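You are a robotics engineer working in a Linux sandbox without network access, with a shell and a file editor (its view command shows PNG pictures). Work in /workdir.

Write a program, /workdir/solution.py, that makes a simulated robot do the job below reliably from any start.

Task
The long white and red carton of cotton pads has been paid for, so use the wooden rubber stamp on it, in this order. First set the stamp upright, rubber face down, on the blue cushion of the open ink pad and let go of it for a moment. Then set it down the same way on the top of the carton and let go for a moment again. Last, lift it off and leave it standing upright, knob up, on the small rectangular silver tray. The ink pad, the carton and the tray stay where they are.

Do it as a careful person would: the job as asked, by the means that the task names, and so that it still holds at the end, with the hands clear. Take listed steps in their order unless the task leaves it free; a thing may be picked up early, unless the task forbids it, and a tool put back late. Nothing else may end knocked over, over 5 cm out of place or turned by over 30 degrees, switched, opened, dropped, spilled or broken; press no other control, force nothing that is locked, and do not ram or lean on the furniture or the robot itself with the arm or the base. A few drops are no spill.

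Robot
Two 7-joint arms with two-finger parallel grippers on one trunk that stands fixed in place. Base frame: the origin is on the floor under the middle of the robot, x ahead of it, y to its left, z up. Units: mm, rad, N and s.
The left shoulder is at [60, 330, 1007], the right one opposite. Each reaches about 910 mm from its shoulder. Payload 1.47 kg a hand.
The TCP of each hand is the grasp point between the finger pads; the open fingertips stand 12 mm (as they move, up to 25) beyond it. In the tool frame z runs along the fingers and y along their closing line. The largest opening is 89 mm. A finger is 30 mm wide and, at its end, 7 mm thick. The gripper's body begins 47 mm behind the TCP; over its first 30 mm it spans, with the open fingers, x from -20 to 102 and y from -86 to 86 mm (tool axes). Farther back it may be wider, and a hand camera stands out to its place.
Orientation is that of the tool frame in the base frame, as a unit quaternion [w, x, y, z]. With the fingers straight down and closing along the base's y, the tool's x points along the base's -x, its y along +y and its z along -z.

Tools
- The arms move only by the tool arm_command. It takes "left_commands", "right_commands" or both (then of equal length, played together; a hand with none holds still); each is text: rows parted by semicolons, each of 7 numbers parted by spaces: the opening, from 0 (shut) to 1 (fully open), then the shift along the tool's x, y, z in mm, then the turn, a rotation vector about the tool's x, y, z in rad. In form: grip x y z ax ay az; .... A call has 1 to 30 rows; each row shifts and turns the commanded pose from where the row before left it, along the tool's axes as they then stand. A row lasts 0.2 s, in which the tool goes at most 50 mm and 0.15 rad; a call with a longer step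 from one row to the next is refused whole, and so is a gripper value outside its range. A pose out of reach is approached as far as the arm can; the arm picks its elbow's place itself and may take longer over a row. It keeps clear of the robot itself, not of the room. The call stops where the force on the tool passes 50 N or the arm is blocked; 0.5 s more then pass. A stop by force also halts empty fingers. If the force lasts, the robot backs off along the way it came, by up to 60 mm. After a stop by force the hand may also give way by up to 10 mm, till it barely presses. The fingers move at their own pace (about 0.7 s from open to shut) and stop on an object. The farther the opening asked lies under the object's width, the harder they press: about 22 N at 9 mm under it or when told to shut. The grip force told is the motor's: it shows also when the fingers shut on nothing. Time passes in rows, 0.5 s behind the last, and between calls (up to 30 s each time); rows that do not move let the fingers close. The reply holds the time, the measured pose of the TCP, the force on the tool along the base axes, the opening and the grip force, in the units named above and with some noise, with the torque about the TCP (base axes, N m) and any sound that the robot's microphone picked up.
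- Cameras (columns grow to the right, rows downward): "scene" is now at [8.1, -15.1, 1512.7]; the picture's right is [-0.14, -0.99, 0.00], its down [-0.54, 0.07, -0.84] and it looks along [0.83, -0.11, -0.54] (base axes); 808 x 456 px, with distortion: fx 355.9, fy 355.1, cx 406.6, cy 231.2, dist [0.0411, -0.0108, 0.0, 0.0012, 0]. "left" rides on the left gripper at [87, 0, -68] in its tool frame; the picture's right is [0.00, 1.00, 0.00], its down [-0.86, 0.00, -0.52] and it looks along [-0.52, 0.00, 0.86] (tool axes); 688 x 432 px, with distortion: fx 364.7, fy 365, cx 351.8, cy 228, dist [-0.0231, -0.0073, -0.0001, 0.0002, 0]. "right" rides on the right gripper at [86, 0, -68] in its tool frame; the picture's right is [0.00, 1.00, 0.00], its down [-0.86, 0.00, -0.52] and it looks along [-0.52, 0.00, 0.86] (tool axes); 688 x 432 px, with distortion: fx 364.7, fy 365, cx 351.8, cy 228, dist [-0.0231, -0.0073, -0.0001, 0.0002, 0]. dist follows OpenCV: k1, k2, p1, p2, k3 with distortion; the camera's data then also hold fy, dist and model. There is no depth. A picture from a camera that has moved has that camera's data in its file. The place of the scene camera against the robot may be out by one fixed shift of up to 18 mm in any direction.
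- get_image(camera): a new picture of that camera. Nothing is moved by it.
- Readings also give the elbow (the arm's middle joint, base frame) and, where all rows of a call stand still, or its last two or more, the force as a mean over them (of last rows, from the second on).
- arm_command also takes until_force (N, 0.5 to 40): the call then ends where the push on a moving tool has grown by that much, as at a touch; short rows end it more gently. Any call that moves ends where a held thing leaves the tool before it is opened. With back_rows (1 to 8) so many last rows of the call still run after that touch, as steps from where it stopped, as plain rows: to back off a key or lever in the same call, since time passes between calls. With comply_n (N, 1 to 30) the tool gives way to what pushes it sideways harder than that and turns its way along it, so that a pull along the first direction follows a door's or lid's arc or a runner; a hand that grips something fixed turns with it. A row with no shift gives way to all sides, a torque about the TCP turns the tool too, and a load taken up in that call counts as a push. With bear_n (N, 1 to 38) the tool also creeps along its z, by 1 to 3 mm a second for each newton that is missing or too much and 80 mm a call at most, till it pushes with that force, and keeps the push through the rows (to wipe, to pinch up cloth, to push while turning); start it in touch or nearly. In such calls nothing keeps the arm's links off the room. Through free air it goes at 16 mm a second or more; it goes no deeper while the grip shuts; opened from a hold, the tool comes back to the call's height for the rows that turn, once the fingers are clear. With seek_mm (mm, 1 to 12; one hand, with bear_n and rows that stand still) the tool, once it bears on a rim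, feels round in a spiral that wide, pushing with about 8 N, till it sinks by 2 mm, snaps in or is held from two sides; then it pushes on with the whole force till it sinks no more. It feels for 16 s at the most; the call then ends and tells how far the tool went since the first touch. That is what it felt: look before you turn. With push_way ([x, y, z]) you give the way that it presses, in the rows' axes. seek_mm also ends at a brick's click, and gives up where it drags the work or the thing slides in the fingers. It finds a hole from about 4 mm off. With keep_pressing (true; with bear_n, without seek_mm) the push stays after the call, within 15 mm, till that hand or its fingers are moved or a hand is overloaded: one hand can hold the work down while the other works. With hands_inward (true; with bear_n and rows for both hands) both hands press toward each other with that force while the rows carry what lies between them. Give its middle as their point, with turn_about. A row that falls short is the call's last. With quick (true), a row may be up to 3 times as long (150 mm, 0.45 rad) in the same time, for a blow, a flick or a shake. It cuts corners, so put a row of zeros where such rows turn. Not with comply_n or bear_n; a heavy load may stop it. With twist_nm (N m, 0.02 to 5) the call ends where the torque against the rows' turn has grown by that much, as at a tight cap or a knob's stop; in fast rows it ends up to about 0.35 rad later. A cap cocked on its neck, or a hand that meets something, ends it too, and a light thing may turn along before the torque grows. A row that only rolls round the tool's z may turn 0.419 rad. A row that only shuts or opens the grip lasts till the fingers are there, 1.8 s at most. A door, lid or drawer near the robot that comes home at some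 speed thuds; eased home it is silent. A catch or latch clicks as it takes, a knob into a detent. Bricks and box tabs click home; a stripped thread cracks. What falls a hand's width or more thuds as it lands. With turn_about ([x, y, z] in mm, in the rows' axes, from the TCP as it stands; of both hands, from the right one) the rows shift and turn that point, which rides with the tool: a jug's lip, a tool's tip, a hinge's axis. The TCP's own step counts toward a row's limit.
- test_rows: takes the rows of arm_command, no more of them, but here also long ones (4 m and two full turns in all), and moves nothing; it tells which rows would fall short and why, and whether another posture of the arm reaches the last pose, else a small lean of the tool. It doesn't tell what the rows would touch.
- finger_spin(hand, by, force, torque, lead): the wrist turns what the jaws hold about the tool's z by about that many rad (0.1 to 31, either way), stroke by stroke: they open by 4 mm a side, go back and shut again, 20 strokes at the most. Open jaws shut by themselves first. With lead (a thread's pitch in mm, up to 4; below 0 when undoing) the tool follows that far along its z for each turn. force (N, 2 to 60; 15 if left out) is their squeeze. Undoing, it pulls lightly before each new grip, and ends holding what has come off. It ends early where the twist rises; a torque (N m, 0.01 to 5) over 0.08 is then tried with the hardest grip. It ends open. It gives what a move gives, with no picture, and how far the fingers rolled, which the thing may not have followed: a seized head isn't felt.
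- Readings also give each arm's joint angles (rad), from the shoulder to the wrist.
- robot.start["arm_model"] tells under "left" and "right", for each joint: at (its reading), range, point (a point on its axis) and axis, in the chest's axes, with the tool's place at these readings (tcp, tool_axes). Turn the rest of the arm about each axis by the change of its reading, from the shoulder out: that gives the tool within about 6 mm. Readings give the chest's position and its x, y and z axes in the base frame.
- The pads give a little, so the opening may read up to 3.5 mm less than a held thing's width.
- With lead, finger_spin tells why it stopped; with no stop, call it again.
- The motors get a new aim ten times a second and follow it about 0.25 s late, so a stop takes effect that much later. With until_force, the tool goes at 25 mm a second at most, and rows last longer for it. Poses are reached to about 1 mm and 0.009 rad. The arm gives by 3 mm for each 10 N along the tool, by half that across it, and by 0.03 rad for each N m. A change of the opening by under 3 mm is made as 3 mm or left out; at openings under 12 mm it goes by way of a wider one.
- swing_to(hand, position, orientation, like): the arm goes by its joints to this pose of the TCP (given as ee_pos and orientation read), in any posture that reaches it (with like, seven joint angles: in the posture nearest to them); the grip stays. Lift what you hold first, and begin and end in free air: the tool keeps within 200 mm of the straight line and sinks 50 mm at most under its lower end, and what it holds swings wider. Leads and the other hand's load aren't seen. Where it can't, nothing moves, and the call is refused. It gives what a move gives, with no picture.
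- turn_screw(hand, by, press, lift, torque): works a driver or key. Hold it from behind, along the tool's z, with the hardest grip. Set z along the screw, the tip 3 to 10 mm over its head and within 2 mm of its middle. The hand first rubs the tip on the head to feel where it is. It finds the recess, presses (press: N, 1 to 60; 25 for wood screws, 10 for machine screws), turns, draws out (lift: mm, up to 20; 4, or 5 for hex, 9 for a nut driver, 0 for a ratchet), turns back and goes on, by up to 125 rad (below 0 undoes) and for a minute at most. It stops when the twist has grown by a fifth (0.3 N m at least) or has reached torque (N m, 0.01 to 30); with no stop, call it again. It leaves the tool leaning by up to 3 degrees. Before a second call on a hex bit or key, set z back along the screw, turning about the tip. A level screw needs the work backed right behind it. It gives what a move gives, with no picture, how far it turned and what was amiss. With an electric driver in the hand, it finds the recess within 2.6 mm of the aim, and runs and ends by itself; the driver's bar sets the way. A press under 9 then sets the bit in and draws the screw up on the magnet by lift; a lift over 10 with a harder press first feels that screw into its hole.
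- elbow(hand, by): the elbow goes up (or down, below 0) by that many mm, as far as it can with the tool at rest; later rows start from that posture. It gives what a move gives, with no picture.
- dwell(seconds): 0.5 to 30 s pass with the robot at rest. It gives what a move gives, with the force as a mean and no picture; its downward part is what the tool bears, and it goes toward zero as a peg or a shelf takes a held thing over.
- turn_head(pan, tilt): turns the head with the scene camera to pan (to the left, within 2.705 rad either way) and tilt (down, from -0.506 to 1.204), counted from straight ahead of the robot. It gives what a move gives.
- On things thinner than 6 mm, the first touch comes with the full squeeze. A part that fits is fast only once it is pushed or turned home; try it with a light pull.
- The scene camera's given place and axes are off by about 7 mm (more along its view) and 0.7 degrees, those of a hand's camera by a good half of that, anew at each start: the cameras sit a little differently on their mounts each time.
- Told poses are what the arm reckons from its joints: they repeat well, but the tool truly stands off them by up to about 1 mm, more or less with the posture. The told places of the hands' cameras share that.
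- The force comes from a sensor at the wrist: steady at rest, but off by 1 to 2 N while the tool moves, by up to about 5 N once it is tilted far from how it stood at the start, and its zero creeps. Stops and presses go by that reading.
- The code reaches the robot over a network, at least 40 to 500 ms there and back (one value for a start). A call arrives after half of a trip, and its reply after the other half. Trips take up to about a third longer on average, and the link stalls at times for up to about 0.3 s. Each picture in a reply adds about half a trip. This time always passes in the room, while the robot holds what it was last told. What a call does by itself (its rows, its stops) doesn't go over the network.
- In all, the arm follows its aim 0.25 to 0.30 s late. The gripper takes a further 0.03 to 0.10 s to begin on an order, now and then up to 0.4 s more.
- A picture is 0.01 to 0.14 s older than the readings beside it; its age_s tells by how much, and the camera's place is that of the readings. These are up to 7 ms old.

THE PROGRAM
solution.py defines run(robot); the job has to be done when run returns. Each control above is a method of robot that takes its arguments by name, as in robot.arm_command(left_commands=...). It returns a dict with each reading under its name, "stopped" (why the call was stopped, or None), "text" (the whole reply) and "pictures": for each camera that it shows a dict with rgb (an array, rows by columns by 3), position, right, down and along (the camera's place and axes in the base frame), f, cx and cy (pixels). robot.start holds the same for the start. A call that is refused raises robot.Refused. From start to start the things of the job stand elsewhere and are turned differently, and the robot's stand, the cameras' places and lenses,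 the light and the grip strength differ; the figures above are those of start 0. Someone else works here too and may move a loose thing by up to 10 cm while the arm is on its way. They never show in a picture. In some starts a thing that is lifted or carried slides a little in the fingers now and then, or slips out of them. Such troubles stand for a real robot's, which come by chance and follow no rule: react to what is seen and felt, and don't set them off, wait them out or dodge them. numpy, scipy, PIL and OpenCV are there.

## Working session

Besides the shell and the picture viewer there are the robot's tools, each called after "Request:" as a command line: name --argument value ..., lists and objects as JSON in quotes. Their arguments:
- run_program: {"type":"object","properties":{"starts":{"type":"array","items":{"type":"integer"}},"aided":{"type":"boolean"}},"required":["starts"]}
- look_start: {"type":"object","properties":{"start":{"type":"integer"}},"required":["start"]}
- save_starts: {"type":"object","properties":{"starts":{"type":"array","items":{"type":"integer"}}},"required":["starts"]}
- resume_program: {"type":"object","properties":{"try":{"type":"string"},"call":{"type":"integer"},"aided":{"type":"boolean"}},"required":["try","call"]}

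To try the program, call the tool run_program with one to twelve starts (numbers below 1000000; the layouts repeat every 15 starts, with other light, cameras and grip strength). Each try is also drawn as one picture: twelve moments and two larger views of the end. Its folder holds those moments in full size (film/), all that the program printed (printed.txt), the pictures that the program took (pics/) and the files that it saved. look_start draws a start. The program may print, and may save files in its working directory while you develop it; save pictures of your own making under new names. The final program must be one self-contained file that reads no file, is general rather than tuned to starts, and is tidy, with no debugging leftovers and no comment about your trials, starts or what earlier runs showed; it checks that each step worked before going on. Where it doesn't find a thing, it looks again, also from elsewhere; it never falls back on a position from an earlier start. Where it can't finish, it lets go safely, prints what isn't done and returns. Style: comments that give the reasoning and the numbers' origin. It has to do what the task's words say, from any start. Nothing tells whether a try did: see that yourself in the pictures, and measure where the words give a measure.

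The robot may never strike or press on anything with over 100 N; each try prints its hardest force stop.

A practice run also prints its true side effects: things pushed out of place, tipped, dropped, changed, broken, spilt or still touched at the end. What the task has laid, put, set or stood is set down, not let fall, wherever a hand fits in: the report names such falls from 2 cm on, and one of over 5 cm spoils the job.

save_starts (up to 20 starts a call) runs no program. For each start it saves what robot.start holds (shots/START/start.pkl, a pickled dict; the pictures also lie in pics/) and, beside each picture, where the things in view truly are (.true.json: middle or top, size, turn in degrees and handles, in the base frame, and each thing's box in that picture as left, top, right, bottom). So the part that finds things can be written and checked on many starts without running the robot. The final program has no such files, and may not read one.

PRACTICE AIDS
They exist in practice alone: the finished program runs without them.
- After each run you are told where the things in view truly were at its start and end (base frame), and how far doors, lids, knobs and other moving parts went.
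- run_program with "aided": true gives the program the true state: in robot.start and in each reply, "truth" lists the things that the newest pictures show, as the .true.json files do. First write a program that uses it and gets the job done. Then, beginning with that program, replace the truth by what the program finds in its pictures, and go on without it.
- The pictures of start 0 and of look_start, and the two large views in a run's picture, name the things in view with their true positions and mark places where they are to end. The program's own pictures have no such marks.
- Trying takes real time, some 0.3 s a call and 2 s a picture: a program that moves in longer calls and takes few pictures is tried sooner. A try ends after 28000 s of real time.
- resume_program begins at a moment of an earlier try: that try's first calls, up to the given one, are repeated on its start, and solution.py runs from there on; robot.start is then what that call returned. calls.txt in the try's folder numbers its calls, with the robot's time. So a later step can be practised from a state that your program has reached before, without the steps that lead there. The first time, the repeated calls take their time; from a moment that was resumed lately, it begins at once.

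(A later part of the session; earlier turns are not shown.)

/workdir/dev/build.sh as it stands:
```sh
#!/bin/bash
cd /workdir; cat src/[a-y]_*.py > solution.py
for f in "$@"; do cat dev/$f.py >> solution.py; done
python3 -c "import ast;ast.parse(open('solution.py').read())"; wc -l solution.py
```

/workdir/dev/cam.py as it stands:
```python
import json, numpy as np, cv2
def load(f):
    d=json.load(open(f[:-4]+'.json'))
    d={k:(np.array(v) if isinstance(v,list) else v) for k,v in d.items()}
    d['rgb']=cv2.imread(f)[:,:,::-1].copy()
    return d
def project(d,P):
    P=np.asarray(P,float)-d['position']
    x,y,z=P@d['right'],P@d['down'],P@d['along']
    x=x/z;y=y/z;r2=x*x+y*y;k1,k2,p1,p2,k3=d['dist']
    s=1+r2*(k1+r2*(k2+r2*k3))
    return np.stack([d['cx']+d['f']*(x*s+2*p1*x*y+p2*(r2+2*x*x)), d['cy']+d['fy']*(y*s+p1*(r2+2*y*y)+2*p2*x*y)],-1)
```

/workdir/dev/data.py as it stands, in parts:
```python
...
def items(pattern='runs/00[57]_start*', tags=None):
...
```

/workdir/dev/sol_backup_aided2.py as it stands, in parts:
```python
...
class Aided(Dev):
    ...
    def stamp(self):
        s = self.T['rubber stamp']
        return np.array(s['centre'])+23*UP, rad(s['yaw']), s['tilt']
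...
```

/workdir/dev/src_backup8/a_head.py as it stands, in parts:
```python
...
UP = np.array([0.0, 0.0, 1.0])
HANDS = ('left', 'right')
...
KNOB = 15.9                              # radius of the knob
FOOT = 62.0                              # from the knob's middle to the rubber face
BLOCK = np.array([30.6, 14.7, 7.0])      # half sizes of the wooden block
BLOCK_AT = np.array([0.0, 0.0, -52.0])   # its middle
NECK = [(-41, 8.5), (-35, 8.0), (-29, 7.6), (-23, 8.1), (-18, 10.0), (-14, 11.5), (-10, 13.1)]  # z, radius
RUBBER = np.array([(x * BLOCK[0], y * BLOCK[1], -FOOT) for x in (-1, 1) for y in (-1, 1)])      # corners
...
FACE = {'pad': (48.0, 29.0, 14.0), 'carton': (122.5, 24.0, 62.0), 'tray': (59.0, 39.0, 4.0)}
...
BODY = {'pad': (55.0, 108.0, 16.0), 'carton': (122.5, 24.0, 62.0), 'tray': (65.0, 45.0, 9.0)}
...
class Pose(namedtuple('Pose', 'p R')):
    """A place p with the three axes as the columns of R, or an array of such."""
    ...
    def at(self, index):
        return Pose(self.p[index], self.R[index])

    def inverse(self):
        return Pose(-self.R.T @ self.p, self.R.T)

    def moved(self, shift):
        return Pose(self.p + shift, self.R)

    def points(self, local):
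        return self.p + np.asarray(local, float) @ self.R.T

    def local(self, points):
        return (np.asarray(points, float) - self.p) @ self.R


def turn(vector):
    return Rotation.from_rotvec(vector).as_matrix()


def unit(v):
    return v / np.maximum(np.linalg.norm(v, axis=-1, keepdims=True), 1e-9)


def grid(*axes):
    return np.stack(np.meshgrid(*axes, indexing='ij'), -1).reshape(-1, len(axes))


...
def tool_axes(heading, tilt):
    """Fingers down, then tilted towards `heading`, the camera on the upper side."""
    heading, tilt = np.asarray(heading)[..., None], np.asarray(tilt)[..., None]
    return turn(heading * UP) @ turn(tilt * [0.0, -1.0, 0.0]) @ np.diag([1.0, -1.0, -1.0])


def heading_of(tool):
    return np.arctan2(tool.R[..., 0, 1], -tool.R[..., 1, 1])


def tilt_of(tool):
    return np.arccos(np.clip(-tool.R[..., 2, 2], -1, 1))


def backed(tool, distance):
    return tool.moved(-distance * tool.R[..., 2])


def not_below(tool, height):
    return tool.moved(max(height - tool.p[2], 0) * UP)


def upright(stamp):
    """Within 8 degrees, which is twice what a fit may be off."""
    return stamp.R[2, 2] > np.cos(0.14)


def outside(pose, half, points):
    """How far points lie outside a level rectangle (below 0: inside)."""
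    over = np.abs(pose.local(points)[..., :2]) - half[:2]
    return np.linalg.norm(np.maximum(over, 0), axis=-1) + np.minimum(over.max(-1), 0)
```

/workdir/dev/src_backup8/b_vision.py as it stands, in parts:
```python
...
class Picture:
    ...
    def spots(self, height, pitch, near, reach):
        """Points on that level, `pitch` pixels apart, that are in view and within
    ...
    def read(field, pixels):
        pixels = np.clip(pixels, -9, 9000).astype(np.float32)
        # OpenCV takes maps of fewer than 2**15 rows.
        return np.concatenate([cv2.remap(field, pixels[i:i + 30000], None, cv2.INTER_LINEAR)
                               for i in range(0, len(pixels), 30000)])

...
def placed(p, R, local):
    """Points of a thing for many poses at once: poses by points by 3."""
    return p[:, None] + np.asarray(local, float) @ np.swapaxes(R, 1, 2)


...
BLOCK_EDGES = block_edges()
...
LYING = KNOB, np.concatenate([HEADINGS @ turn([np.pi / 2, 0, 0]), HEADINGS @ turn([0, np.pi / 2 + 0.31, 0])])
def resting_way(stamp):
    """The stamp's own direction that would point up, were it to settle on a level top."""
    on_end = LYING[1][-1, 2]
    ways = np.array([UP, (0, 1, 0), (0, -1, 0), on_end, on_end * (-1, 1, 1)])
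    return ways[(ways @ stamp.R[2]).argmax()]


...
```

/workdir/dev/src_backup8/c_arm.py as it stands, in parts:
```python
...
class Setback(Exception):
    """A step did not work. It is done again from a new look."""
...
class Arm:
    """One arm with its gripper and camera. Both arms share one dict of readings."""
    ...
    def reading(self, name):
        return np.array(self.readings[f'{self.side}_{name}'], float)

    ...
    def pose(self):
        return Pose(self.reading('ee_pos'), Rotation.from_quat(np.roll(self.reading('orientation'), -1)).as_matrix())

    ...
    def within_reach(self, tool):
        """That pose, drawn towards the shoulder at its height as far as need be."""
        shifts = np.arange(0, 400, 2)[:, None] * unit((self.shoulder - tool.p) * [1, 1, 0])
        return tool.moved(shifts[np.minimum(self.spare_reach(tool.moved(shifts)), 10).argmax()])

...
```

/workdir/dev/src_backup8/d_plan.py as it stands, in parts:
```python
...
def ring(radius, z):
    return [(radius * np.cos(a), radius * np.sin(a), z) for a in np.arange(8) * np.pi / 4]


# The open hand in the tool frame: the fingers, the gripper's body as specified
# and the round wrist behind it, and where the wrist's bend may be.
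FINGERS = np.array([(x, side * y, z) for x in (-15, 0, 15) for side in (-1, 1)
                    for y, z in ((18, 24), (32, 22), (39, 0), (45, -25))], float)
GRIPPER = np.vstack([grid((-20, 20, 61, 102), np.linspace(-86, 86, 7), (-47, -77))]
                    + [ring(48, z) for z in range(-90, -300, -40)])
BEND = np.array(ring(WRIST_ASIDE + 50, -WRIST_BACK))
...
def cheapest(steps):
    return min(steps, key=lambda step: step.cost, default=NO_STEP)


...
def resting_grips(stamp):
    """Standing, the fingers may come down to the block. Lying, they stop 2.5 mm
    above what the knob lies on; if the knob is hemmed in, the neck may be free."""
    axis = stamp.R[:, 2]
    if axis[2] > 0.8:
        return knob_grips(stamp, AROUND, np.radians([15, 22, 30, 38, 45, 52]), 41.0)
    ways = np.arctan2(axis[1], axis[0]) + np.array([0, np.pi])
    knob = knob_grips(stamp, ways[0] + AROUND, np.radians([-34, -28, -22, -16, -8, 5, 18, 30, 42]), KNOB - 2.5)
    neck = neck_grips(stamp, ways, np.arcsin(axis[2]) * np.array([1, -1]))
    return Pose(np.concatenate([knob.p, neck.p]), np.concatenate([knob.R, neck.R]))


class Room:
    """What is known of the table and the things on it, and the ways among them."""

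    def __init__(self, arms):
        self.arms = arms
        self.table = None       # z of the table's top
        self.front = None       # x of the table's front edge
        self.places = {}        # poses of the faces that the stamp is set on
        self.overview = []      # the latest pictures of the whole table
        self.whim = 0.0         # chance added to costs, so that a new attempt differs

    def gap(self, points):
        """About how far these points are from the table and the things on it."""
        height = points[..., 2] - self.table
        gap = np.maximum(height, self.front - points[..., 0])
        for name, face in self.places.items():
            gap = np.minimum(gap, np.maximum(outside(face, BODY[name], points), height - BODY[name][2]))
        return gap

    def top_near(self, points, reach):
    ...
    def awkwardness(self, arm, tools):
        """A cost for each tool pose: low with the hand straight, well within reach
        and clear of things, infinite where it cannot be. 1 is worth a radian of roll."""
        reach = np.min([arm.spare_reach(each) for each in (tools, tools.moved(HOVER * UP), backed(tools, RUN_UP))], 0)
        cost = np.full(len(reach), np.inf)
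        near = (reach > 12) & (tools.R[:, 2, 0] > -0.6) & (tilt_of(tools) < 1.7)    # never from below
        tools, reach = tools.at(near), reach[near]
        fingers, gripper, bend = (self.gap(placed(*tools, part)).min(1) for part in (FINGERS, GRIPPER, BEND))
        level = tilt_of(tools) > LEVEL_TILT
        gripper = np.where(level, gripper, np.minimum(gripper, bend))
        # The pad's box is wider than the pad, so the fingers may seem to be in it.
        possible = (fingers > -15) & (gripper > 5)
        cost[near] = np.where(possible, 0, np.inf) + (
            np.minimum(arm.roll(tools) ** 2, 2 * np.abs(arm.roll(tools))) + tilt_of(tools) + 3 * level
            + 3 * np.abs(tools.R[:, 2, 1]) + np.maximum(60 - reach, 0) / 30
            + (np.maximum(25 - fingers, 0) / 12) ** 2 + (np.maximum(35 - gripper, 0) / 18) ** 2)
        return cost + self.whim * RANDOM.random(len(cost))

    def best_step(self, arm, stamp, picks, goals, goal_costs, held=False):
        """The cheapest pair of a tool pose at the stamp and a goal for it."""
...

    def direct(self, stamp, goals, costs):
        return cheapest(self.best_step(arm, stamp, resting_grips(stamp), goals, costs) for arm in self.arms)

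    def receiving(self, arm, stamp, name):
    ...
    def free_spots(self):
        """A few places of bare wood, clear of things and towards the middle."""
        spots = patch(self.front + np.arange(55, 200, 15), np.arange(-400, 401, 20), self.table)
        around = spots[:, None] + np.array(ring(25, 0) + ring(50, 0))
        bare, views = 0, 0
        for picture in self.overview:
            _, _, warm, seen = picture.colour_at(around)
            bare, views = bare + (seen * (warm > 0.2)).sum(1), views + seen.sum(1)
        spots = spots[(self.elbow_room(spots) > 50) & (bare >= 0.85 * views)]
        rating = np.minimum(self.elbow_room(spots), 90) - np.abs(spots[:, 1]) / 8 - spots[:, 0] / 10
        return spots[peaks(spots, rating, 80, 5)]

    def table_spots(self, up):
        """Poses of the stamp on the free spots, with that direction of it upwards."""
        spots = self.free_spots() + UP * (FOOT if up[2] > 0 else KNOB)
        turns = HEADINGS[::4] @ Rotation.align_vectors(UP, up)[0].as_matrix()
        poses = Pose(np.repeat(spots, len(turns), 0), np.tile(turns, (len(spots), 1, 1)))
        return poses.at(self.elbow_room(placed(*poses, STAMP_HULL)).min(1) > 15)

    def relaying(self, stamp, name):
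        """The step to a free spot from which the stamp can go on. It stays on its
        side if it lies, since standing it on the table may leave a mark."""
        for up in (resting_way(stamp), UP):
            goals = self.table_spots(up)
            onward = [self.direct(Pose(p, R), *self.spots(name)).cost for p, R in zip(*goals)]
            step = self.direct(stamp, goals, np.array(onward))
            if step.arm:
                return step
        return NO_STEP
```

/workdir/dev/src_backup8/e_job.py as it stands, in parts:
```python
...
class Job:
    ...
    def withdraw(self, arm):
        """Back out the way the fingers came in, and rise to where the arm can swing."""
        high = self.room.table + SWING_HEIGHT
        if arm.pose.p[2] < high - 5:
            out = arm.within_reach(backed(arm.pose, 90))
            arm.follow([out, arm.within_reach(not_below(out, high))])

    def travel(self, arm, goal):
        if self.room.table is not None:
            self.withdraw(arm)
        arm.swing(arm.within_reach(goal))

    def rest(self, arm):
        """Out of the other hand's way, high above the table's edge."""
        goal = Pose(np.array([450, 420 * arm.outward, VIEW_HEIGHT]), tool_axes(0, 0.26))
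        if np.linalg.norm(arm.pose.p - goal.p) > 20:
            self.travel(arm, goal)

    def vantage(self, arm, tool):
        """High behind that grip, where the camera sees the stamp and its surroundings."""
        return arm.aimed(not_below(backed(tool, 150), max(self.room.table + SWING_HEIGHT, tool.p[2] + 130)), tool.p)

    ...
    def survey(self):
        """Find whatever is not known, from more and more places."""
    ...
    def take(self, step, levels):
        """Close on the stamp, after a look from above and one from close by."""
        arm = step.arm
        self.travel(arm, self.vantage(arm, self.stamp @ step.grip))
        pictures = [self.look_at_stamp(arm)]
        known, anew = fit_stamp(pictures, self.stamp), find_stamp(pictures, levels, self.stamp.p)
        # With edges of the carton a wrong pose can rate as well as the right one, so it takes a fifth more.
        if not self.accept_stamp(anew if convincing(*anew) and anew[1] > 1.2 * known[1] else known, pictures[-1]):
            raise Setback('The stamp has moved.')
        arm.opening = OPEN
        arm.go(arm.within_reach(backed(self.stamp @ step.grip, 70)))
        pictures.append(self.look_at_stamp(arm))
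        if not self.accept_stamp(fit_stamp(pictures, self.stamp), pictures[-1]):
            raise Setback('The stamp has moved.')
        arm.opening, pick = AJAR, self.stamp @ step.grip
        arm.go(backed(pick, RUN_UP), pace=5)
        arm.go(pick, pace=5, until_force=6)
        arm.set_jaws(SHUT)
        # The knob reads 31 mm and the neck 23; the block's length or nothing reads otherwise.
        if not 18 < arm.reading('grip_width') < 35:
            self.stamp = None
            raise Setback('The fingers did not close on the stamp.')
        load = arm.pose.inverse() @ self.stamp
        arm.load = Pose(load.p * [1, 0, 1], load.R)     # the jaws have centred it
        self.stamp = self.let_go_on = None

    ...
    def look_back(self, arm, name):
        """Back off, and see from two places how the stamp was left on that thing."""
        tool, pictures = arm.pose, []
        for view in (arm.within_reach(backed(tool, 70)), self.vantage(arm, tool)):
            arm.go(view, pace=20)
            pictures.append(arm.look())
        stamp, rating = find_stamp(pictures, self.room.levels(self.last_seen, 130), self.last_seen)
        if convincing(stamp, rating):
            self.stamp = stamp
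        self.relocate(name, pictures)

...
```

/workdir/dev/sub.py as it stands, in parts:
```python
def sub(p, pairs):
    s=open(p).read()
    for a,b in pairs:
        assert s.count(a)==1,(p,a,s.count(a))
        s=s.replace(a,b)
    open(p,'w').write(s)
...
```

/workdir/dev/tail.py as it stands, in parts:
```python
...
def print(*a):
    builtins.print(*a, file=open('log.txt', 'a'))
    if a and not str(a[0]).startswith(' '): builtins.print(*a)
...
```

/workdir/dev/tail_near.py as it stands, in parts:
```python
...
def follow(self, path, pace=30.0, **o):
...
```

```bash
cd /workdir; cat > dev/cover.py <<'EOF'
exec(open('/workdir/dev/lib2.py').read())
import pickle,re,os,time
from multiprocessing import Pool
start=pickle.load(open(sorted(glob.glob('shots/*/start.pkl'))[0],'rb'))
LAY={}
for d in sorted(glob.glob('runs/018*')+glob.glob('runs/023*')):
    k=int(d.split('start')[1])%15; t=open(d+'/log.txt').read()
    P={}
    for n in FACE:
        m=re.search(r"find_place \('%s', 6, \(\[(.*?)\], 'yaw', (\S+),"%n,t)
        p=np.array(eval(m[1])); p[2]=800+FACE[n][2]; P[n]=Pose(p,turn(np.radians(float(m[2]))*UP))
    LAY[k]=(P,float(re.search(r"table_front \((\S+),",t)[1]))
DENSE=np.vstack([BLOCK_EDGES[:,:3],RUBBER,KNOB*np.array(ring(1,0)),[[0,0,KNOB]],KNOB*.7*np.array(ring(1,1))])
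def sample(room,g):
    while True:
        a,b=(('pad','carton'),('carton','tray'))[g.integers(2)]
        s=g.uniform(0,1); A,B=room.places[a].p,room.places[b].p; p=A*(1-s)+B*s
        p[0]+=np.clip(min(room.front+170,720)-p[0],0,.66*min(s,1-s)*np.linalg.norm(A-B))
        w=g.uniform(0,7); r=g.gamma(2.2,30)
        p=np.array([p[0]+r*np.cos(w)*.8,p[1]+r*np.sin(w),800+KNOB])
        st=Pose(p,LYING[1][g.integers(72) if g.random()<.77 else 72+g.integers(72)])
        c=room.places['carton']
        for _ in range(12):
            if outside(c,BODY['carton'],st.points(DENSE)).min()>1: break
            st=st.moved(c.R[:,1]*np.sign(c.local(st.points([0,0,-30]))[1])*4)
        if outside(c,BODY['carton'],st.points(DENSE)).min()<1 or st.points(DENSE)[:,0].min()<room.front: continue
        for n in ('pad','tray'):
            if outside(room.places[n],np.array(FACE[n])+7,st.p)<0: st=st.moved(FACE[n][2]*UP)
        return st,('pad' if a=='pad' else 'tray')
def one(k):
    g=np.random.default_rng(k)
    room=Room([Arm(None,s,dict(start)) for s in HANDS]); room.table=800.; room.places,room.front=LAY[k]
    out=[]
    for i in range(N):
        st,name=sample(room,g)
        step=room.direct(st,*room.spots(name)); kind='direct'
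        picks=min(room.awkwardness(a,resting_grips(st)).min() for a in room.arms)
        if not step.arm and np.isfinite(picks): step=room.relaying(st,name); kind='relay'
        gap=np.nan
        if not step.arm: kind='none'
        else:
            keep=room.places; room.places={'carton':keep['carton']}
            tool=st@step.grip; F=tool.points(FINGERS); F=F[np.abs(FINGERS[:,1])>20]
            gap=np.maximum(outside(keep['carton'],BODY['carton'],F),F[:,2]-862).min(); room.places=keep
        out.append((k,kind,st,name,step.cost,gap,picks))
    return out
N=int(sys.argv[1])
if __name__=='__main__':
    with Pool(2) as p: R=sum(p.map(one,sorted(LAY)),[])
    pickle.dump([(k,kind,st.p,st.R,name,c,gap) for k,kind,st,name,c,gap,_ in R],open('/tmp/cover.pkl','wb'))
    import collections; print(collections.Counter(r[1] for r in R),'fingers in the carton',sum(r[5]<0 for r in R),sum(r[5]<-6 for r in R))
    for k,kind,st,name,c,gap,picks in R:
        if kind=='none' or gap<-6:
            C=LAY[k][0]['carton']
            print(k,kind,np.round(st.p),'axis',round(np.degrees(np.arctan2(st.R[1,2],st.R[0,2]))),'end' if st.R[2,2]<-.1 else 'long','knob-carton',round(float(outside(C,BODY['carton'],st.p))),'rel',round(np.degrees(np.arccos(abs(unit(st.R[:2,2])@C.R[:2,0])))),'picks',round(picks,1),'gap',np.round(gap))
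EOF
time OMP_NUM_THREADS=1 python3 dev/cover.py 30
```

```text
Counter({'direct': 335, 'relay': 97, 'none': 18}) fingers in the carton 48 29
0 relay [ 680. -392.  816.] axis 150 long knob-carton 19 rel 38 picks 9.6 gap -9.0
1 none [ 729. -465.  816.] axis 50 end knob-carton 17 rel 45 picks inf gap nan
1 relay [ 811. -450.  816.] axis -155 long knob-carton 18 rel 70 picks 13.4 gap -12.0
2 direct [679. -41. 816.] axis -25 long knob-carton 16 rel 65 picks 5.9 gap -10.0
2 none [677.  -3. 816.] axis 60 end knob-carton 18 rel 30 picks inf gap nan
2 none [772. -78. 816.] axis 95 long knob-carton 29 rel 5 picks inf gap nan
2 relay [679.   1. 816.] axis 30 end knob-carton 17 rel 60 picks 11.6 gap -14.0
2 relay [766.  10. 816.] axis -95 end knob-carton 22 rel 5 picks 13.4 gap -11.0
3 none [ 771. -650.  816.] axis 80 long knob-carton 109 rel 21 picks inf gap nan
3 direct [ 614. -502.  816.] axis 40 long knob-carton 17 rel 61 picks 5.7 gap -11.0
3 direct [ 623. -315.  816.] axis -140 long knob-carton 22 rel 61 picks 10.5 gap -14.0
3 relay [ 686. -435.  816.] axis 120 long knob-carton 18 rel 19 picks 12.9 gap -14.0
3 direct [ 696. -446.  816.] axis 110 long knob-carton 26 rel 9 picks 11.7 gap -14.0
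4 relay [ 745. -427.  816.] axis 80 long knob-carton 22 rel 13 picks 15.3 gap -13.0
4 none [ 789. -396.  816.] axis 80 long knob-carton 50 rel 13 picks inf gap nan
4 relay [ 675. -360.  816.] axis -110 end knob-carton 20 rel 3 picks 10.5 gap -7.0
5 none [ 804. -520.  816.] axis 55 long knob-carton 44 rel 2 picks inf gap nan
5 none [ 720. -616.  816.] axis 65 long knob-carton 25 rel 12 picks inf gap nan
5 relay [ 688. -506.  816.] axis -105 end knob-carton 18 rel 22 picks 12.5 gap -9.0
5 none [ 756. -580.  816.] axis 55 long knob-carton 33 rel 2 picks inf gap nan
5 none [ 801. -495.  816.] axis 80 long knob-carton 49 rel 27 picks inf gap nan
6 direct [ 687. -432.  816.] axis 135 long knob-carton 26 rel 66 picks 9.4 gap -9.0
6 direct [ 692. -500.  816.] axis -140 long knob-carton 28 rel 29 picks 8.2 gap -12.0
6 direct [ 666. -417.  816.] axis 150 long knob-carton 33 rel 81 picks 8.6 gap -7.0
6 relay [ 676. -517.  816.] axis -130 long knob-carton 19 rel 19 picks 13.1 gap -13.0
7 relay [ 680. -126.  816.] axis 130 end knob-carton 30 rel 11 picks 11.5 gap -11.0
7 direct [ 642. -221.  816.] axis 90 long knob-carton 21 rel 51 picks 7.1 gap -13.0
7 relay [ 732. -180.  816.] axis -85 end knob-carton 20 rel 46 picks 11.9 gap -7.0
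9 direct [ 658. -399.  816.] axis -45 long knob-carton 17 rel 63 picks 5.1 gap -10.0
10 none [ 786. -442.  816.] axis -110 long knob-carton 41 rel 17 picks inf gap nan
10 none [ 725. -534.  816.] axis 50 end knob-carton 17 rel 37 picks inf gap nan
10 none [ 808. -574.  816.] axis 130 long knob-carton 19 rel 43 picks inf gap nan
10 relay [ 725. -494.  816.] axis 25 end knob-carton 19 rel 62 picks 10.0 gap -11.0
11 relay [ 699. -226.  816.] axis 45 end knob-carton 17 rel 61 picks 11.0 gap -10.0
11 none [ 784. -135.  816.] axis 75 long knob-carton 63 rel 31 picks 6.4 gap nan
11 direct [ 783. -208.  816.] axis 150 long knob-carton 20 rel 44 picks 14.3 gap -15.0
11 relay [ 813. -319.  816.] axis -170 long knob-carton 18 rel 84 picks 10.7 gap -8.0
11 none [ 797. -167.  816.] axis -60 long knob-carton 47 rel 14 picks 7.3 gap nan
12 relay [ 619. -509.  816.] axis -70 long knob-carton 18 rel 28 picks 11.0 gap -10.0
12 none [ 624. -467.  816.] axis -80 long knob-carton 18 rel 18 picks inf gap nan
12 none [ 628. -442.  816.] axis -80 long knob-carton 18 rel 18 picks inf gap nan
13 relay [ 698. -297.  816.] axis -140 end knob-carton 19 rel 38 picks 9.3 gap -7.0
13 none [ 744. -294.  816.] axis 175 long knob-carton 20 rel 7 picks inf gap nan
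14 relay [ 679. -378.  816.] axis -155 long knob-carton 18 rel 24 picks 11.3 gap -12.0
14 none [ 594. -345.  816.] axis -125 end knob-carton 19 rel 6 picks inf gap nan
14 direct [ 715. -328.  816.] axis 150 long knob-carton 16 rel 79 picks 4.7 gap -8.0
14 relay [ 589. -480.  816.] axis 105 end knob-carton 17 rel 56 picks 9.9 gap -7.0
real	1m39.173s
user	3m9.514s
sys	0m2.082s
```

```bash
cd /workdir; python3 - <<'EOF'
exec(open('dev/sub.py').read())
sub('src/d_plan.py',[
("""class Room:
""","""def block_grips(stamp):
    \"\"\"Tool poses that pinch one end of a lying stamp's block, closing along the stamp's axis.

    They cannot stand it up, but get it out from beside the carton or from afar.
    \"\"\"
    axis = stamp.R[:, 2]
    side, tilt, end, x, z = grid((-1, 1), np.radians([5, 15, 25, 35]), (-21, 21), (-10, -6, 0, 6, 10), (15, 20)).T
    R = turn(np.cross(unit(axis * [1, 1, 0]), axis)) @ tool_axes(np.arctan2(axis[1], axis[0]) + side * np.pi / 2, tilt)
    # The point 10 mm from the block's end, midway between its top and the rubber, goes to x and z of the tool.
    held = stamp.points(np.outer(end, [1, 0, 0]) + (BLOCK_AT[2] + BLOCK[2] - FOOT) / 2 * UP)
    grips = Pose(held - x[:, None] * R[:, :, 0] - z[:, None] * R[:, :, 2], R)
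    # The fingers stay 3 mm from the neck, and 2.5 mm above what the knob lies on.
    across, _, ahead = ((stamp.p - grips.p)[:, None] @ R)[:, 0].T
    clear = np.hypot(np.maximum(np.abs(across) - 15, 0), np.maximum(ahead - 24.5, 0)) > NECK[0][1] + 3
    return grips.at(clear & (placed(*grips, FINGERS)[..., 2].min(1) > stamp.p[2] - KNOB + 2.5))


class Room:
"""),
("""    def gap(self, points):
        \"\"\"About how far these points are from the table and the things on it.\"\"\"
        height = points[..., 2] - self.table
        gap = np.maximum(height, self.front - points[..., 0])
        for name, face in self.places.items():
            gap = np.minimum(gap, np.maximum(outside(face, BODY[name], points), height - BODY[name][2]))
        return gap
""","""    def gap(self, points, names=tuple(FACE)):
        \"\"\"About how far these points are from the table and those things on it.\"\"\"
        height = points[..., 2] - self.table
        gap = np.maximum(height, self.front - points[..., 0])
        for name in self.places.keys() & names:
            gap = np.minimum(gap, np.maximum(outside(self.places[name], BODY[name], points), height - BODY[name][2]))
        return gap
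"""),
("""        # The pad's box is wider than the pad, so the fingers may seem to be in it.
        possible = (fingers > -15) & (gripper > 5)
""","""        # The boxes of pad and tray are larger than these, so the fingers may seem to be in them.
        # The carton's is as good as its pose, 4 mm, and a nudge of that much does no harm.
        possible = (self.gap(placed(*tools, FINGERS), ['carton']).min(1) > -4) & (gripper > 5)
"""),
("""    def direct(self, stamp, goals, costs):
        return cheapest(self.best_step(arm, stamp, resting_grips(stamp), goals, costs) for arm in self.arms)
""","""    def direct(self, stamp, goals, costs, grips=resting_grips):
        return cheapest(self.best_step(arm, stamp, grips(stamp), goals, costs) for arm in self.arms)
"""),
("""        \"\"\"The step to a free spot from which the stamp can go on. It stays on its
        side if it lies, since standing it on the table may leave a mark.\"\"\"
        for up in (resting_way(stamp), UP):
            goals = self.table_spots(up)
            onward = [self.direct(Pose(p, R), *self.spots(name)).cost for p, R in zip(*goals)]
            step = self.direct(stamp, goals, np.array(onward))
""","""        \"\"\"The step to a free spot from which the stamp can go on. It stays on its side if it lies,
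        since standing it on the table may leave a mark; and a grip on the rubber inks a finger.\"\"\"
        for up in (resting_way(stamp), UP):
            goals = self.table_spots(up)
            onward = np.array([self.direct(Pose(p, R), *self.spots(name)).cost for p, R in zip(*goals)])
            step = self.direct(stamp, goals, onward)
            if not step.arm and up[2] < 0.5:
                step = self.direct(stamp, goals, onward, block_grips)
"""),
("ring(48, z)","ring(54, z)"),
])
sub('src/a_head.py',[
("""def upright(stamp):""","""def retreated(tool, distance):
    \"\"\"Backed, and rising in any case: the wrist of a level hand is close above the things.\"\"\"
    return not_below(backed(tool, distance), tool.p[2] + distance / 4)


def upright(stamp):"""),
])
sub('src/e_job.py',[
("out = arm.within_reach(backed(arm.pose, 90))","out = arm.within_reach(retreated(arm.pose, 90))"),
("for view in (arm.within_reach(backed(tool, 70)), self.vantage(arm, tool)):","for view in (arm.within_reach(retreated(tool, 70)), self.vantage(arm, tool)):"),
("""        # The knob reads 31 mm and the neck 23; the block's length or nothing reads otherwise.
        if not 18 < arm.reading('grip_width') < 35:
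            self.stamp = None
            raise Setback('The fingers did not close on the stamp.')
        load = arm.pose.inverse() @ self.stamp
        arm.load = Pose(load.p * [1, 0, 1], load.R)     # the jaws have centred it
""","""        # The knob reads 31 mm, the neck 23, and the block with its rubber 16.
        least, most = (13, 20) if abs(step.grip.R[2, 1]) > 0.7 else (18, 35)
        if not least < arm.reading('grip_width') < most:
            self.stamp = None
            raise Setback('The fingers did not close on the stamp.')
        arm.load = arm.pose.inverse() @ self.stamp
        arm.load.p[1] = step.grip.inverse().p[1]    # the jaws have centred it
"""),
])
EOF
awk 'length>120' src/*.py
sed -i 's/if not step.arm and np.isfinite(picks): step=room.relaying(st,name); kind=.relay./if not step.arm:\n            step=room.relaying(st,name); kind="block" if step.arm and abs(step.grip.R[2,1])>.7 else "relay" if step.arm and step.goal.R[2,2]<.5 else "stand"/' dev/cover.py; sed -i "s/if kind=='none' or gap<-6:/if kind in ('none','stand') or gap<-6:/" dev/cover.py; time OMP_NUM_THREADS=1 python3 dev/cover.py 30
```

```text
Counter({'direct': 275, 'relay': 131, 'block': 36, 'none': 8}) fingers in the carton 10 0
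1 none [ 811. -450.  816.] axis -155 long knob-carton 18 rel 70 picks inf gap nan
1 none [ 724. -411.  816.] axis -15 end knob-carton 18 rel 70 picks inf gap nan
9 none [ 749. -392.  816.] axis -170 long knob-carton 19 rel 62 picks inf gap nan
10 none [ 808. -574.  816.] axis 130 long knob-carton 19 rel 43 picks inf gap nan
11 none [ 784. -135.  816.] axis 75 long knob-carton 63 rel 31 picks 6.4 gap nan
11 none [ 783. -208.  816.] axis 150 long knob-carton 20 rel 44 picks inf gap nan
11 none [ 813. -319.  816.] axis -170 long knob-carton 18 rel 84 picks inf gap nan
13 none [ 744. -294.  816.] axis 175 long knob-carton 20 rel 7 picks inf gap nan
real	3m57.635s
user	7m15.136s
sys	0m7.063s
```

```bash
cd /workdir; grep -h "table_front" runs/035_start467/log.txt; cat > dev/tail_wrist.py <<'EOF'


def run(robot):
    job = Job(robot); arm = job.arms[1]
    job.survey()
    front, table = job.room.front, job.room.table
    for a in job.arms: job.rest(a)
    R = tool_axes(np.radians(0), np.radians(90))
    job.travel(arm, Pose(np.array([front + 40, -480, 1000.]), R))
    for d in (40, 60, 75, 90, 105, 120, 140, 170):
        arm.follow([Pose(np.array([front + d, -480, table + 72]), R)])
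        why = arm.follow([Pose(np.array([front + d, -480, table + (15 if d < 80 else 35)]), R)], 1.5, until_force=3)
        print('depth', d, 'height', round(arm.pose.p[2] - 800, 1), 'F', arm.reading('ft_force')[2], 'tilt', round(np.degrees(tilt_of(arm.pose)), 1), (why or '')[:70])
        arm.follow([not_below(arm.pose, table + 72)])
        if why and 'blocked' in why: break
EOF
dev/build.sh tail tail_wrist
```

```text
     table_front (490.98950617008586, np.float64(802.4233702610135)) 0.1s
1514 solution.py
```

Request:
run_program --starts '[467]' --aided true

```text
start 467: the program ran to its end; ended at 124 s after 42 calls; force stops 0; side effects: none; picture: runs/036_start467/film.png
truly, at the start (base frame, mm): rubber stamp middle [541.0, 25.0, 839.0], turned 146.0 degrees; ink pad top [554.0, 209.0, 814.0], turned -103.0 degrees; cotton pad carton middle [717.0, -112.0, 831.0], turned -90.0 degrees; silver tray top [682.0, 524.0, 804.0], turned -82.0 degrees; ink pad middle [589.0, 201.0, 808.0], turned -103.0 degrees
truly, at the end (base frame, mm): rubber stamp middle [541.0, 25.0, 839.0], turned 146.0 degrees; ink pad top [554.0, 209.0, 814.0], turned -103.0 degrees; cotton pad carton middle [717.0, -112.0, 831.0], turned -90.0 degrees; silver tray top [682.0, 524.0, 804.0], turned -82.0 degrees; coil winder crank middle [953.0, -520.0, 903.0], turned to 0.0 degrees (shut 0.0, open 360.0); hammer middle [825.0, -650.0, 816.0], turned -90.0 degrees; copper wire reel middle [984.0, -470.0, 848.0], turned to 0.0 degrees (shut 0.0, open 360.0); punch guide middle [985.0, -695.0, 836.0], turned to -0.0 degrees (shut 0.0, open 100.0); stamping jig middle [980.0, -695.0, 821.0], turned -90.0 degrees; ink pad middle [589.0, 201.0,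 808.0], turned -103.0 degrees; silver display tray middle [682.0, 524.0, 804.0], turned -82.0 degrees; clear cord bag middle [951.0, -152.0, 822.0]
truly, parts that move: spray bottle trigger turns from 0 (shut) to 20 (open) degrees: -0 at the start, -0 to -0 on the way, -0 at the end; coil winder crank turns from 0 (shut) to 360 (open) degrees: 0 at the start, 0 to 0 on the way, 0 at the end; copper wire reel turns from 0 (shut) to 360 (open) degrees: 0 at the start, 0 to 0 on the way, 0 at the end; punch guide turns from 0 (shut) to 100 (open) degrees: -0 at the start, -0 to -0 on the way, -0 at the end
depth 40 height 17.3 F -0.1 tilt 90.0 
depth 60 height 21.5 F -0.3 tilt 90.0 stopped in row 7 (right hand): the force on the tool changed by as muc
depth 75 height 23.9 F 0.8 tilt 90.0 stopped in row 6 (right hand): the force on the tool changed by as muc
depth 90 height 54.0 F 0.3 tilt 89.8 stopped in row 17 (right hand): the force on the tool changed by as mu
depth 105 height 54.2 F 0.2 tilt 90.0 stopped in row 17 (right hand): the force on the tool changed by as mu
depth 120 height 54.1 F 1.4 tilt 90.0 stopped in row 16 (right hand): the force on the tool changed by as mu
depth 140 height 54.1 F 0.3 tilt 90.0 stopped in row 17 (right hand): the force on the tool changed by as mu
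depth 170 height 54.1 F 0.2 tilt 90.0 stopped in row 16 (right hand): the force on the tool changed by as mu
```

```bash
cd /workdir; python3 - <<'EOF'
exec(open('dev/sub.py').read())
sub('src/d_plan.py',[
("[ring(54, z) for z in range(-90, -300, -40)]","[ring(54, z) for z in range(-78, -300, -44)]"),
("""# The open hand in the tool frame: the fingers, the gripper's body as specified
# and the round wrist behind it, and where the wrist's bend may be.""","""# The open hand in the tool frame: the fingers, the gripper's body as specified, the
# round wrist behind it (measured against a table top), and where the wrist's bend may be."""),
("& (gripper > 5)","& (gripper > 3)"),
("[-34, -28, -22, -16, -8, 5, 18, 30, 42]","[-34, -28, -22, -16, -8, 0, 9, 18, 30, 42]"),
])
EOF
time OMP_NUM_THREADS=1 python3 dev/cover.py 30
```

```text
Counter({'direct': 320, 'relay': 86, 'block': 37, 'none': 7}) fingers in the carton 14 0
1 none [ 811. -450.  816.] axis -155 long knob-carton 18 rel 70 picks inf gap nan
1 none [ 724. -411.  816.] axis -15 end knob-carton 18 rel 70 picks inf gap nan
9 none [ 749. -392.  816.] axis -170 long knob-carton 19 rel 62 picks inf gap nan
10 none [ 808. -574.  816.] axis 130 long knob-carton 19 rel 43 picks inf gap nan
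11 none [ 784. -135.  816.] axis 75 long knob-carton 63 rel 31 picks 7.6 gap nan
11 none [ 813. -319.  816.] axis -170 long knob-carton 18 rel 84 picks inf gap nan
13 none [ 744. -294.  816.] axis 175 long knob-carton 20 rel 7 picks inf gap nan
real	2m50.362s
user	5m24.376s
sys	0m5.311s
```

```bash
cd /workdir; cat > dev/t11.py <<'EOF'
import sys; sys.argv=['',1]; __name__='x'
exec(open('/workdir/dev/cover.py').read())
R=pickle.load(open('/tmp/cover.pkl','rb'))
for k in sorted(LAY):
    room=Room([Arm(None,s,dict(start)) for s in HANDS]); room.table=800.; room.places,room.front=LAY[k]
    g=room.table_spots(np.array([0,1.,0]))
    on={n:np.array([room.direct(Pose(p,Q),*room.spots(n)).cost for p,Q in zip(*g)]) for n in ('pad','tray')}
    print(k,round(room.front),{n:np.round(f.p[:2]).astype(int).tolist() for n,f in room.places.items()},np.round(room.free_spots()[:,:2]).astype(int).tolist(),len(g.p),{n:(int(np.isfinite(o).sum()),round(float(o.min()),1)) for n,o in on.items()})
    for kk,kind,p,Q,name,c,gap in R:
        if kk==k==11 and kind=='none':
            st=Pose(p,Q); print(name,np.round(p))
            for gr in (resting_grips,block_grips):
              for a in room.arms:
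                G=gr(st); c=room.awkwardness(a,G); ok=np.isfinite(c)
                print(gr.__name__,a.side,len(c),ok.sum(),np.degrees(heading_of(G.at(ok))).round()[:6],np.degrees(tilt_of(G.at(ok))).round()[:6],room.best_step(a,st,G,g,0*on[name]).cost,room.best_step(a,st,G,g,on[name]).cost)
EOF
python3 dev/t11.py
```

```text
0 591 {'pad': [693, -6], 'carton': [644, -416], 'tray': [772, 187]} [[691, -220], [781, -200], [691, 320], [721, -300], [706, 400]] 90 {'pad': (81, 8.1), 'tray': (68, 8.2)}
1 541 {'pad': [627, -27], 'carton': [771, -475], 'tray': [720, 144]} [[641, -240], [731, -220], [641, 300], [641, -340], [611, 160]] 74 {'pad': (74, 5.9), 'tray': (74, 5.5)}
2 496 {'pad': [556, 210], 'carton': [719, -110], 'tray': [685, 524]} [[596, 0], [596, -100], [596, -200], [566, 80], [611, -280]] 79 {'pad': (79, 7.4), 'tray': (54, 7.6)}
3 490 {'pad': [557, -206], 'carton': [647, -457], 'tray': [680, 231]} [[590, 0], [680, 0], [605, 80], [650, -80], [560, -80]] 80 {'pad': (74, 6.2), 'tray': (74, 5.9)}
4 591 {'pad': [702, 93], 'carton': [674, -478], 'tray': [714, 247]} [[691, -60], [706, -140], [781, -80], [691, -220], [781, -180]] 90 {'pad': (70, 7.6), 'tray': (61, 9.8)}
5 542 {'pad': [633, -44], 'carton': [667, -604], 'tray': [654, 120]} [[642, -260], [642, 280], [732, -220], [732, 280], [657, -340]] 90 {'pad': (90, 6.0), 'tray': (90, 5.6)}
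6 537 {'pad': [575, -20], 'carton': [612, -563], 'tray': [612, 280]} [[637, -160], [712, -120], [727, 120], [652, -240], [727, -200]] 90 {'pad': (90, 6.0), 'tray': (90, 6.7)}
7 541 {'pad': [665, 282], 'carton': [623, -149], 'tray': [670, 447]} [[641, 0], [731, 0], [656, 80], [716, -80], [731, 120]] 90 {'pad': (60, 7.5), 'tray': (58, 8.4)}
8 493 {'pad': [632, -75], 'carton': [646, -584], 'tray': [669, 156]} [[563, 60], [593, -280], [593, 320], [683, -280], [563, 160]] 61 {'pad': (61, 5.4), 'tray': (61, 5.0)}
9 488 {'pad': [515, -111], 'carton': [682, -459], 'tray': [628, 391]} [[588, 60], [678, 20], [603, 140], [588, 220], [678, 180]] 90 {'pad': (90, 5.7), 'tray': (90, 5.1)}
10 542 {'pad': [617, -101], 'carton': [763, -604], 'tray': [646, 329]} [[657, 40], [642, 120], [732, 80], [717, 160], [642, -260]] 90 {'pad': (83, 5.9), 'tray': (83, 6.6)}
11 592 {'pad': [698, -60], 'carton': [768, -316], 'tray': [651, 192]} [[782, 100], [662, 60], [692, 320], [782, 300], [707, 400]] 75 {'pad': (56, 7.2), 'tray': (60, 8.5)}
tray [ 784. -135.  816.]
resting_grips left 62 0 [] [] inf inf
resting_grips right 62 3 [75. 65. 65.] [30. 18. 30.] inf inf
block_grips left 30 0 [] [] inf inf
block_grips right 30 2 [-15. -15.] [15. 15.] inf inf
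pad [ 813. -319.  816.]
resting_grips left 62 0 [] [] inf inf
resting_grips right 62 0 [] [] inf inf
block_grips left 30 0 [] [] inf inf
block_grips right 30 0 [] [] inf inf
12 488 {'pad': [550, -75], 'carton': [661, -510], 'tray': [632, 307]} [[588, 140], [678, 60], [678, -40], [678, 160], [588, -280]] 85 {'pad': (85, 5.5), 'tray': (85, 5.0)}
13 541 {'pad': [616, -9], 'carton': [632, -342], 'tray': [603, 183]} [[731, -120], [641, -220], [731, 160], [731, -220], [641, 340]] 90 {'pad': (82, 6.1), 'tray': (90, 5.4)}
14 492 {'pad': [539, -132], 'carton': [601, -403], 'tray': [644, 140]} [[682, -40], [562, 60], [682, -140], [592, 300], [682, 300]] 75 {'pad': (75, 5.3), 'tray': (75, 5.7)}/workdir/dev/t11.py:15: RuntimeWarning: invalid value encountered in multiply
  print(gr.__name__,a.side,len(c),ok.sum(),np.degrees(heading_of(G.at(ok))).round()[:6],np.degrees(tilt_of(G.at(ok))).round()[:6],room.best_step(a,st,G,g,0*on[name]).cost,room.best_step(a,st,G,g,on[name]).cost)
```

```bash
cd /workdir; cp src/d_plan.py /tmp/d_plan.py; sed -i 's/peaks(spots, rating, 80, 5)/peaks(spots, rating, 80, 8)/; s/np.arange(-400, 401, 20)/np.arange(-460, 461, 20)/' src/d_plan.py; python3 dev/t11.py 2>&1 | grep -A5 "^11\|^0 " | cut -c1-260; cp /tmp/d_plan.py src/d_plan.py
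```

```text
0 591 {'pad': [693, -6], 'carton': [644, -416], 'tray': [772, 187]} [[691, -220], [781, -200], [691, 320], [721, -300], [706, 400], [781, 340], [646, 160], [781, -360]] 127 {'pad': (95, 8.1), 'tray': (82, 8.2)}
1 541 {'pad': [627, -27], 'carton': [771, -475], 'tray': [720, 144]} [[641, -240], [731, -220], [641, 300], [641, -340], [611, 160], [731, 20], [731, 300], [656, 380]] 115 {'pad': (115, 5.9), 'tray': (115, 5.5)}
2 496 {'pad': [556, 210], 'carton': [719, -110], 'tray': [685, 524]} [[596, 0], [596, -100], [596, -200], [566, 80], [611, -280], [656, 60], [596, 360], [596, -360]] 125 {'pad': (125, 5.1), 'tray': (82, 5.0)}
3 490 {'pad': [557, -206], 'carton': [647, -457], 'tray': [680, 231]} [[590, 0], [680, 0], [605, 80], [650, -80], [560, -80], [560, 160], [590, 380], [560, 260]] 112 {'pad': (106, 5.3), 'tray': (106, 5.0)}
4 591 {'pad': [702, 93], 'carton': [674, -478], 'tray': [714, 247]} [[691, -60], [781, -80], [706, -140], [691, -220], [781, -180], [766, -260], [691, 380], [661, -300]] 135 {'pad': (105, 6.8), 'tray': (93, 7.8)}
5 542 {'pad': [633, -44], 'carton': [667, -604], 'tray': [654, 120]} [[642, -260], [642, 280], [732, -220], [732, 280], [657, -340], [657, 360], [732, 0], [642, -420]] 134 {'pad': (134, 6.0), 'tray': (134, 5.6)}
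--
11 592 {'pad': [698, -60], 'carton': [768, -316], 'tray': [651, 192]} [[782, 100], [662, 60], [692, 320], [782, 300], [707, 400], [647, -180], [677, -400], [662, -280]] 102 {'pad': (83, 7.2), 'tray': (87, 7.6)}
tray [ 784. -135.  816.]
resting_grips left 62 0 [] [] inf inf
resting_grips right 62 3 [75. 65. 65.] [30. 18. 30.] 11.56559193323735 23.044689783116223
block_grips left 30 0 [] [] inf inf
block_grips right 30 2 [-15. -15.] [15. 15.] 10.202126486979395 17.857984831508865
```

```bash
cd /workdir; sed -i 's/peaks(spots, rating, 80, 5)/peaks(spots, rating, 80, 7)/' src/d_plan.py; dev/build.sh tail tail_resume; awk '$2>297 && $2<316' runs/035_start465/calls.txt | cut -c1-60; echo; awk '$2>296 && $2<316' runs/035_start468/calls.txt | cut -c1-60
```

```text
1511 solution.py
154 298.8 s arm_command
155 300.1 s arm_command
156 302.6 s swing_to
157 302.7 s get_image
158 304.2 s swing_to
159 304.3 s get_image
160 310.8 s swing_to
161 311.0 s get_image
162 312.4 s swing_to
163 312.6 s get_image

149 297.7 s swing_to
150 297.8 s get_image
151 300.1 s swing_to
152 300.2 s get_image
153 307.8 s swing_to
154 310.3 s swing_to
155 310.4 s get_image
156 312.7 s swing_to
157 312.8 s get_image
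```

Request:
resume_program --try "035_start465" --call 162 --aided true

```text
start 465: the program ran to its end; ended at 466 s after 66 calls; force stops 0; side effects: none; picture: runs/037_start465/film.png
truly, at the start (base frame, mm): rubber stamp middle [758.0, -297.0, 839.0], turned 78.0 degrees; ink pad top [694.0, -6.0, 814.0], turned -16.0 degrees; cotton pad carton middle [645.0, -417.0, 831.0], turned -68.0 degrees; silver tray top [772.0, 187.0, 804.0], turned 13.0 degrees; ink pad middle [704.0, 29.0, 808.0], turned -16.0 degrees
truly, at the end (base frame, mm): rubber stamp middle [762.0, 182.0, 843.0], turned 135.0 degrees; ink pad top [695.0, -6.0, 814.0], turned -16.0 degrees; cotton pad carton middle [645.0, -417.0, 831.0], turned -68.0 degrees; silver tray top [772.0, 187.0, 804.0], turned 13.0 degrees
truly, parts that move: coil winder crank turns from 0 (shut) to 360 (open) degrees: 0 at the start, 0 to 0 on the way, 0 at the end; copper wire reel turns from 0 (shut) to 360 (open) degrees: 0 at the start, 0 to 0 on the way, 0 at the end; punch guide turns from 0 (shut) to 100 (open) degrees: -0 at the start, -0 to -0 on the way, -0 at the end; punch case lid turns from 0 (shut) to 105 (open) degrees: -0 at the start, -0 to -0 on the way, -0 at the end
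The stamp stands on the tray.
```

Request:
resume_program --try "035_start468" --call 156 --aided true

```text
start 468: the program ran to its end; ended at 498 s after 76 calls; force stops 0; side effects: stamp was dropped, not set down; picture: runs/038_start468/film.png
truly, at the start (base frame, mm): rubber stamp middle [556.0, -438.0, 839.0], turned 171.0 degrees; ink pad top [557.0, -204.0, 814.0], turned -105.0 degrees; cotton pad carton middle [647.0, -456.0, 831.0], turned -80.0 degrees; silver tray top [679.0, 232.0, 804.0], turned 87.0 degrees; silver display tray middle [679.0, 232.0, 804.0], turned 87.0 degrees; ink pad middle [592.0, -213.0, 808.0], turned -105.0 degrees
truly, at the end (base frame, mm): rubber stamp middle [672.0, 217.0, 843.0], turned 50.0 degrees; ink pad top [557.0, -202.0, 814.0], turned -105.0 degrees; cotton pad carton middle [644.0, -457.0, 831.0], turned -78.0 degrees; silver tray top [679.0, 232.0, 804.0], turned 87.0 degrees; ink pad middle [592.0, -212.0, 808.0], turned -105.0 degrees; spray bottle trigger middle [815.0, 612.0, 1025.0], turned to -0.0 degrees (shut 0.0, open 20.0)
truly, parts that move: coil winder crank turns from 0 (shut) to 360 (open) degrees: 0 at the start, 0 to 0 on the way, 0 at the end; copper wire reel turns from 0 (shut) to 360 (open) degrees: 0 at the start, 0 to 0 on the way, 0 at the end; punch case lid turns from 0 (shut) to 105 (open) degrees: -0 at the start, -0 to -0 on the way, -0 at the end; ultrasonic cleaner lid turns from 0 (shut) to 98 (open) degrees: -0 at the start, -0 to -0 on the way, -0 at the end; spray bottle trigger turns from 0 (shut) to 20 (open) degrees: -0 at the start, -0 to -0 on the way, -0 at the end; ultrasonic cleaner start key slides from 0 (shut) to 2 (open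) mm: -0 at the start, -0 to -0 on the way, -0 at the end
The stamp stands on the tray.
```

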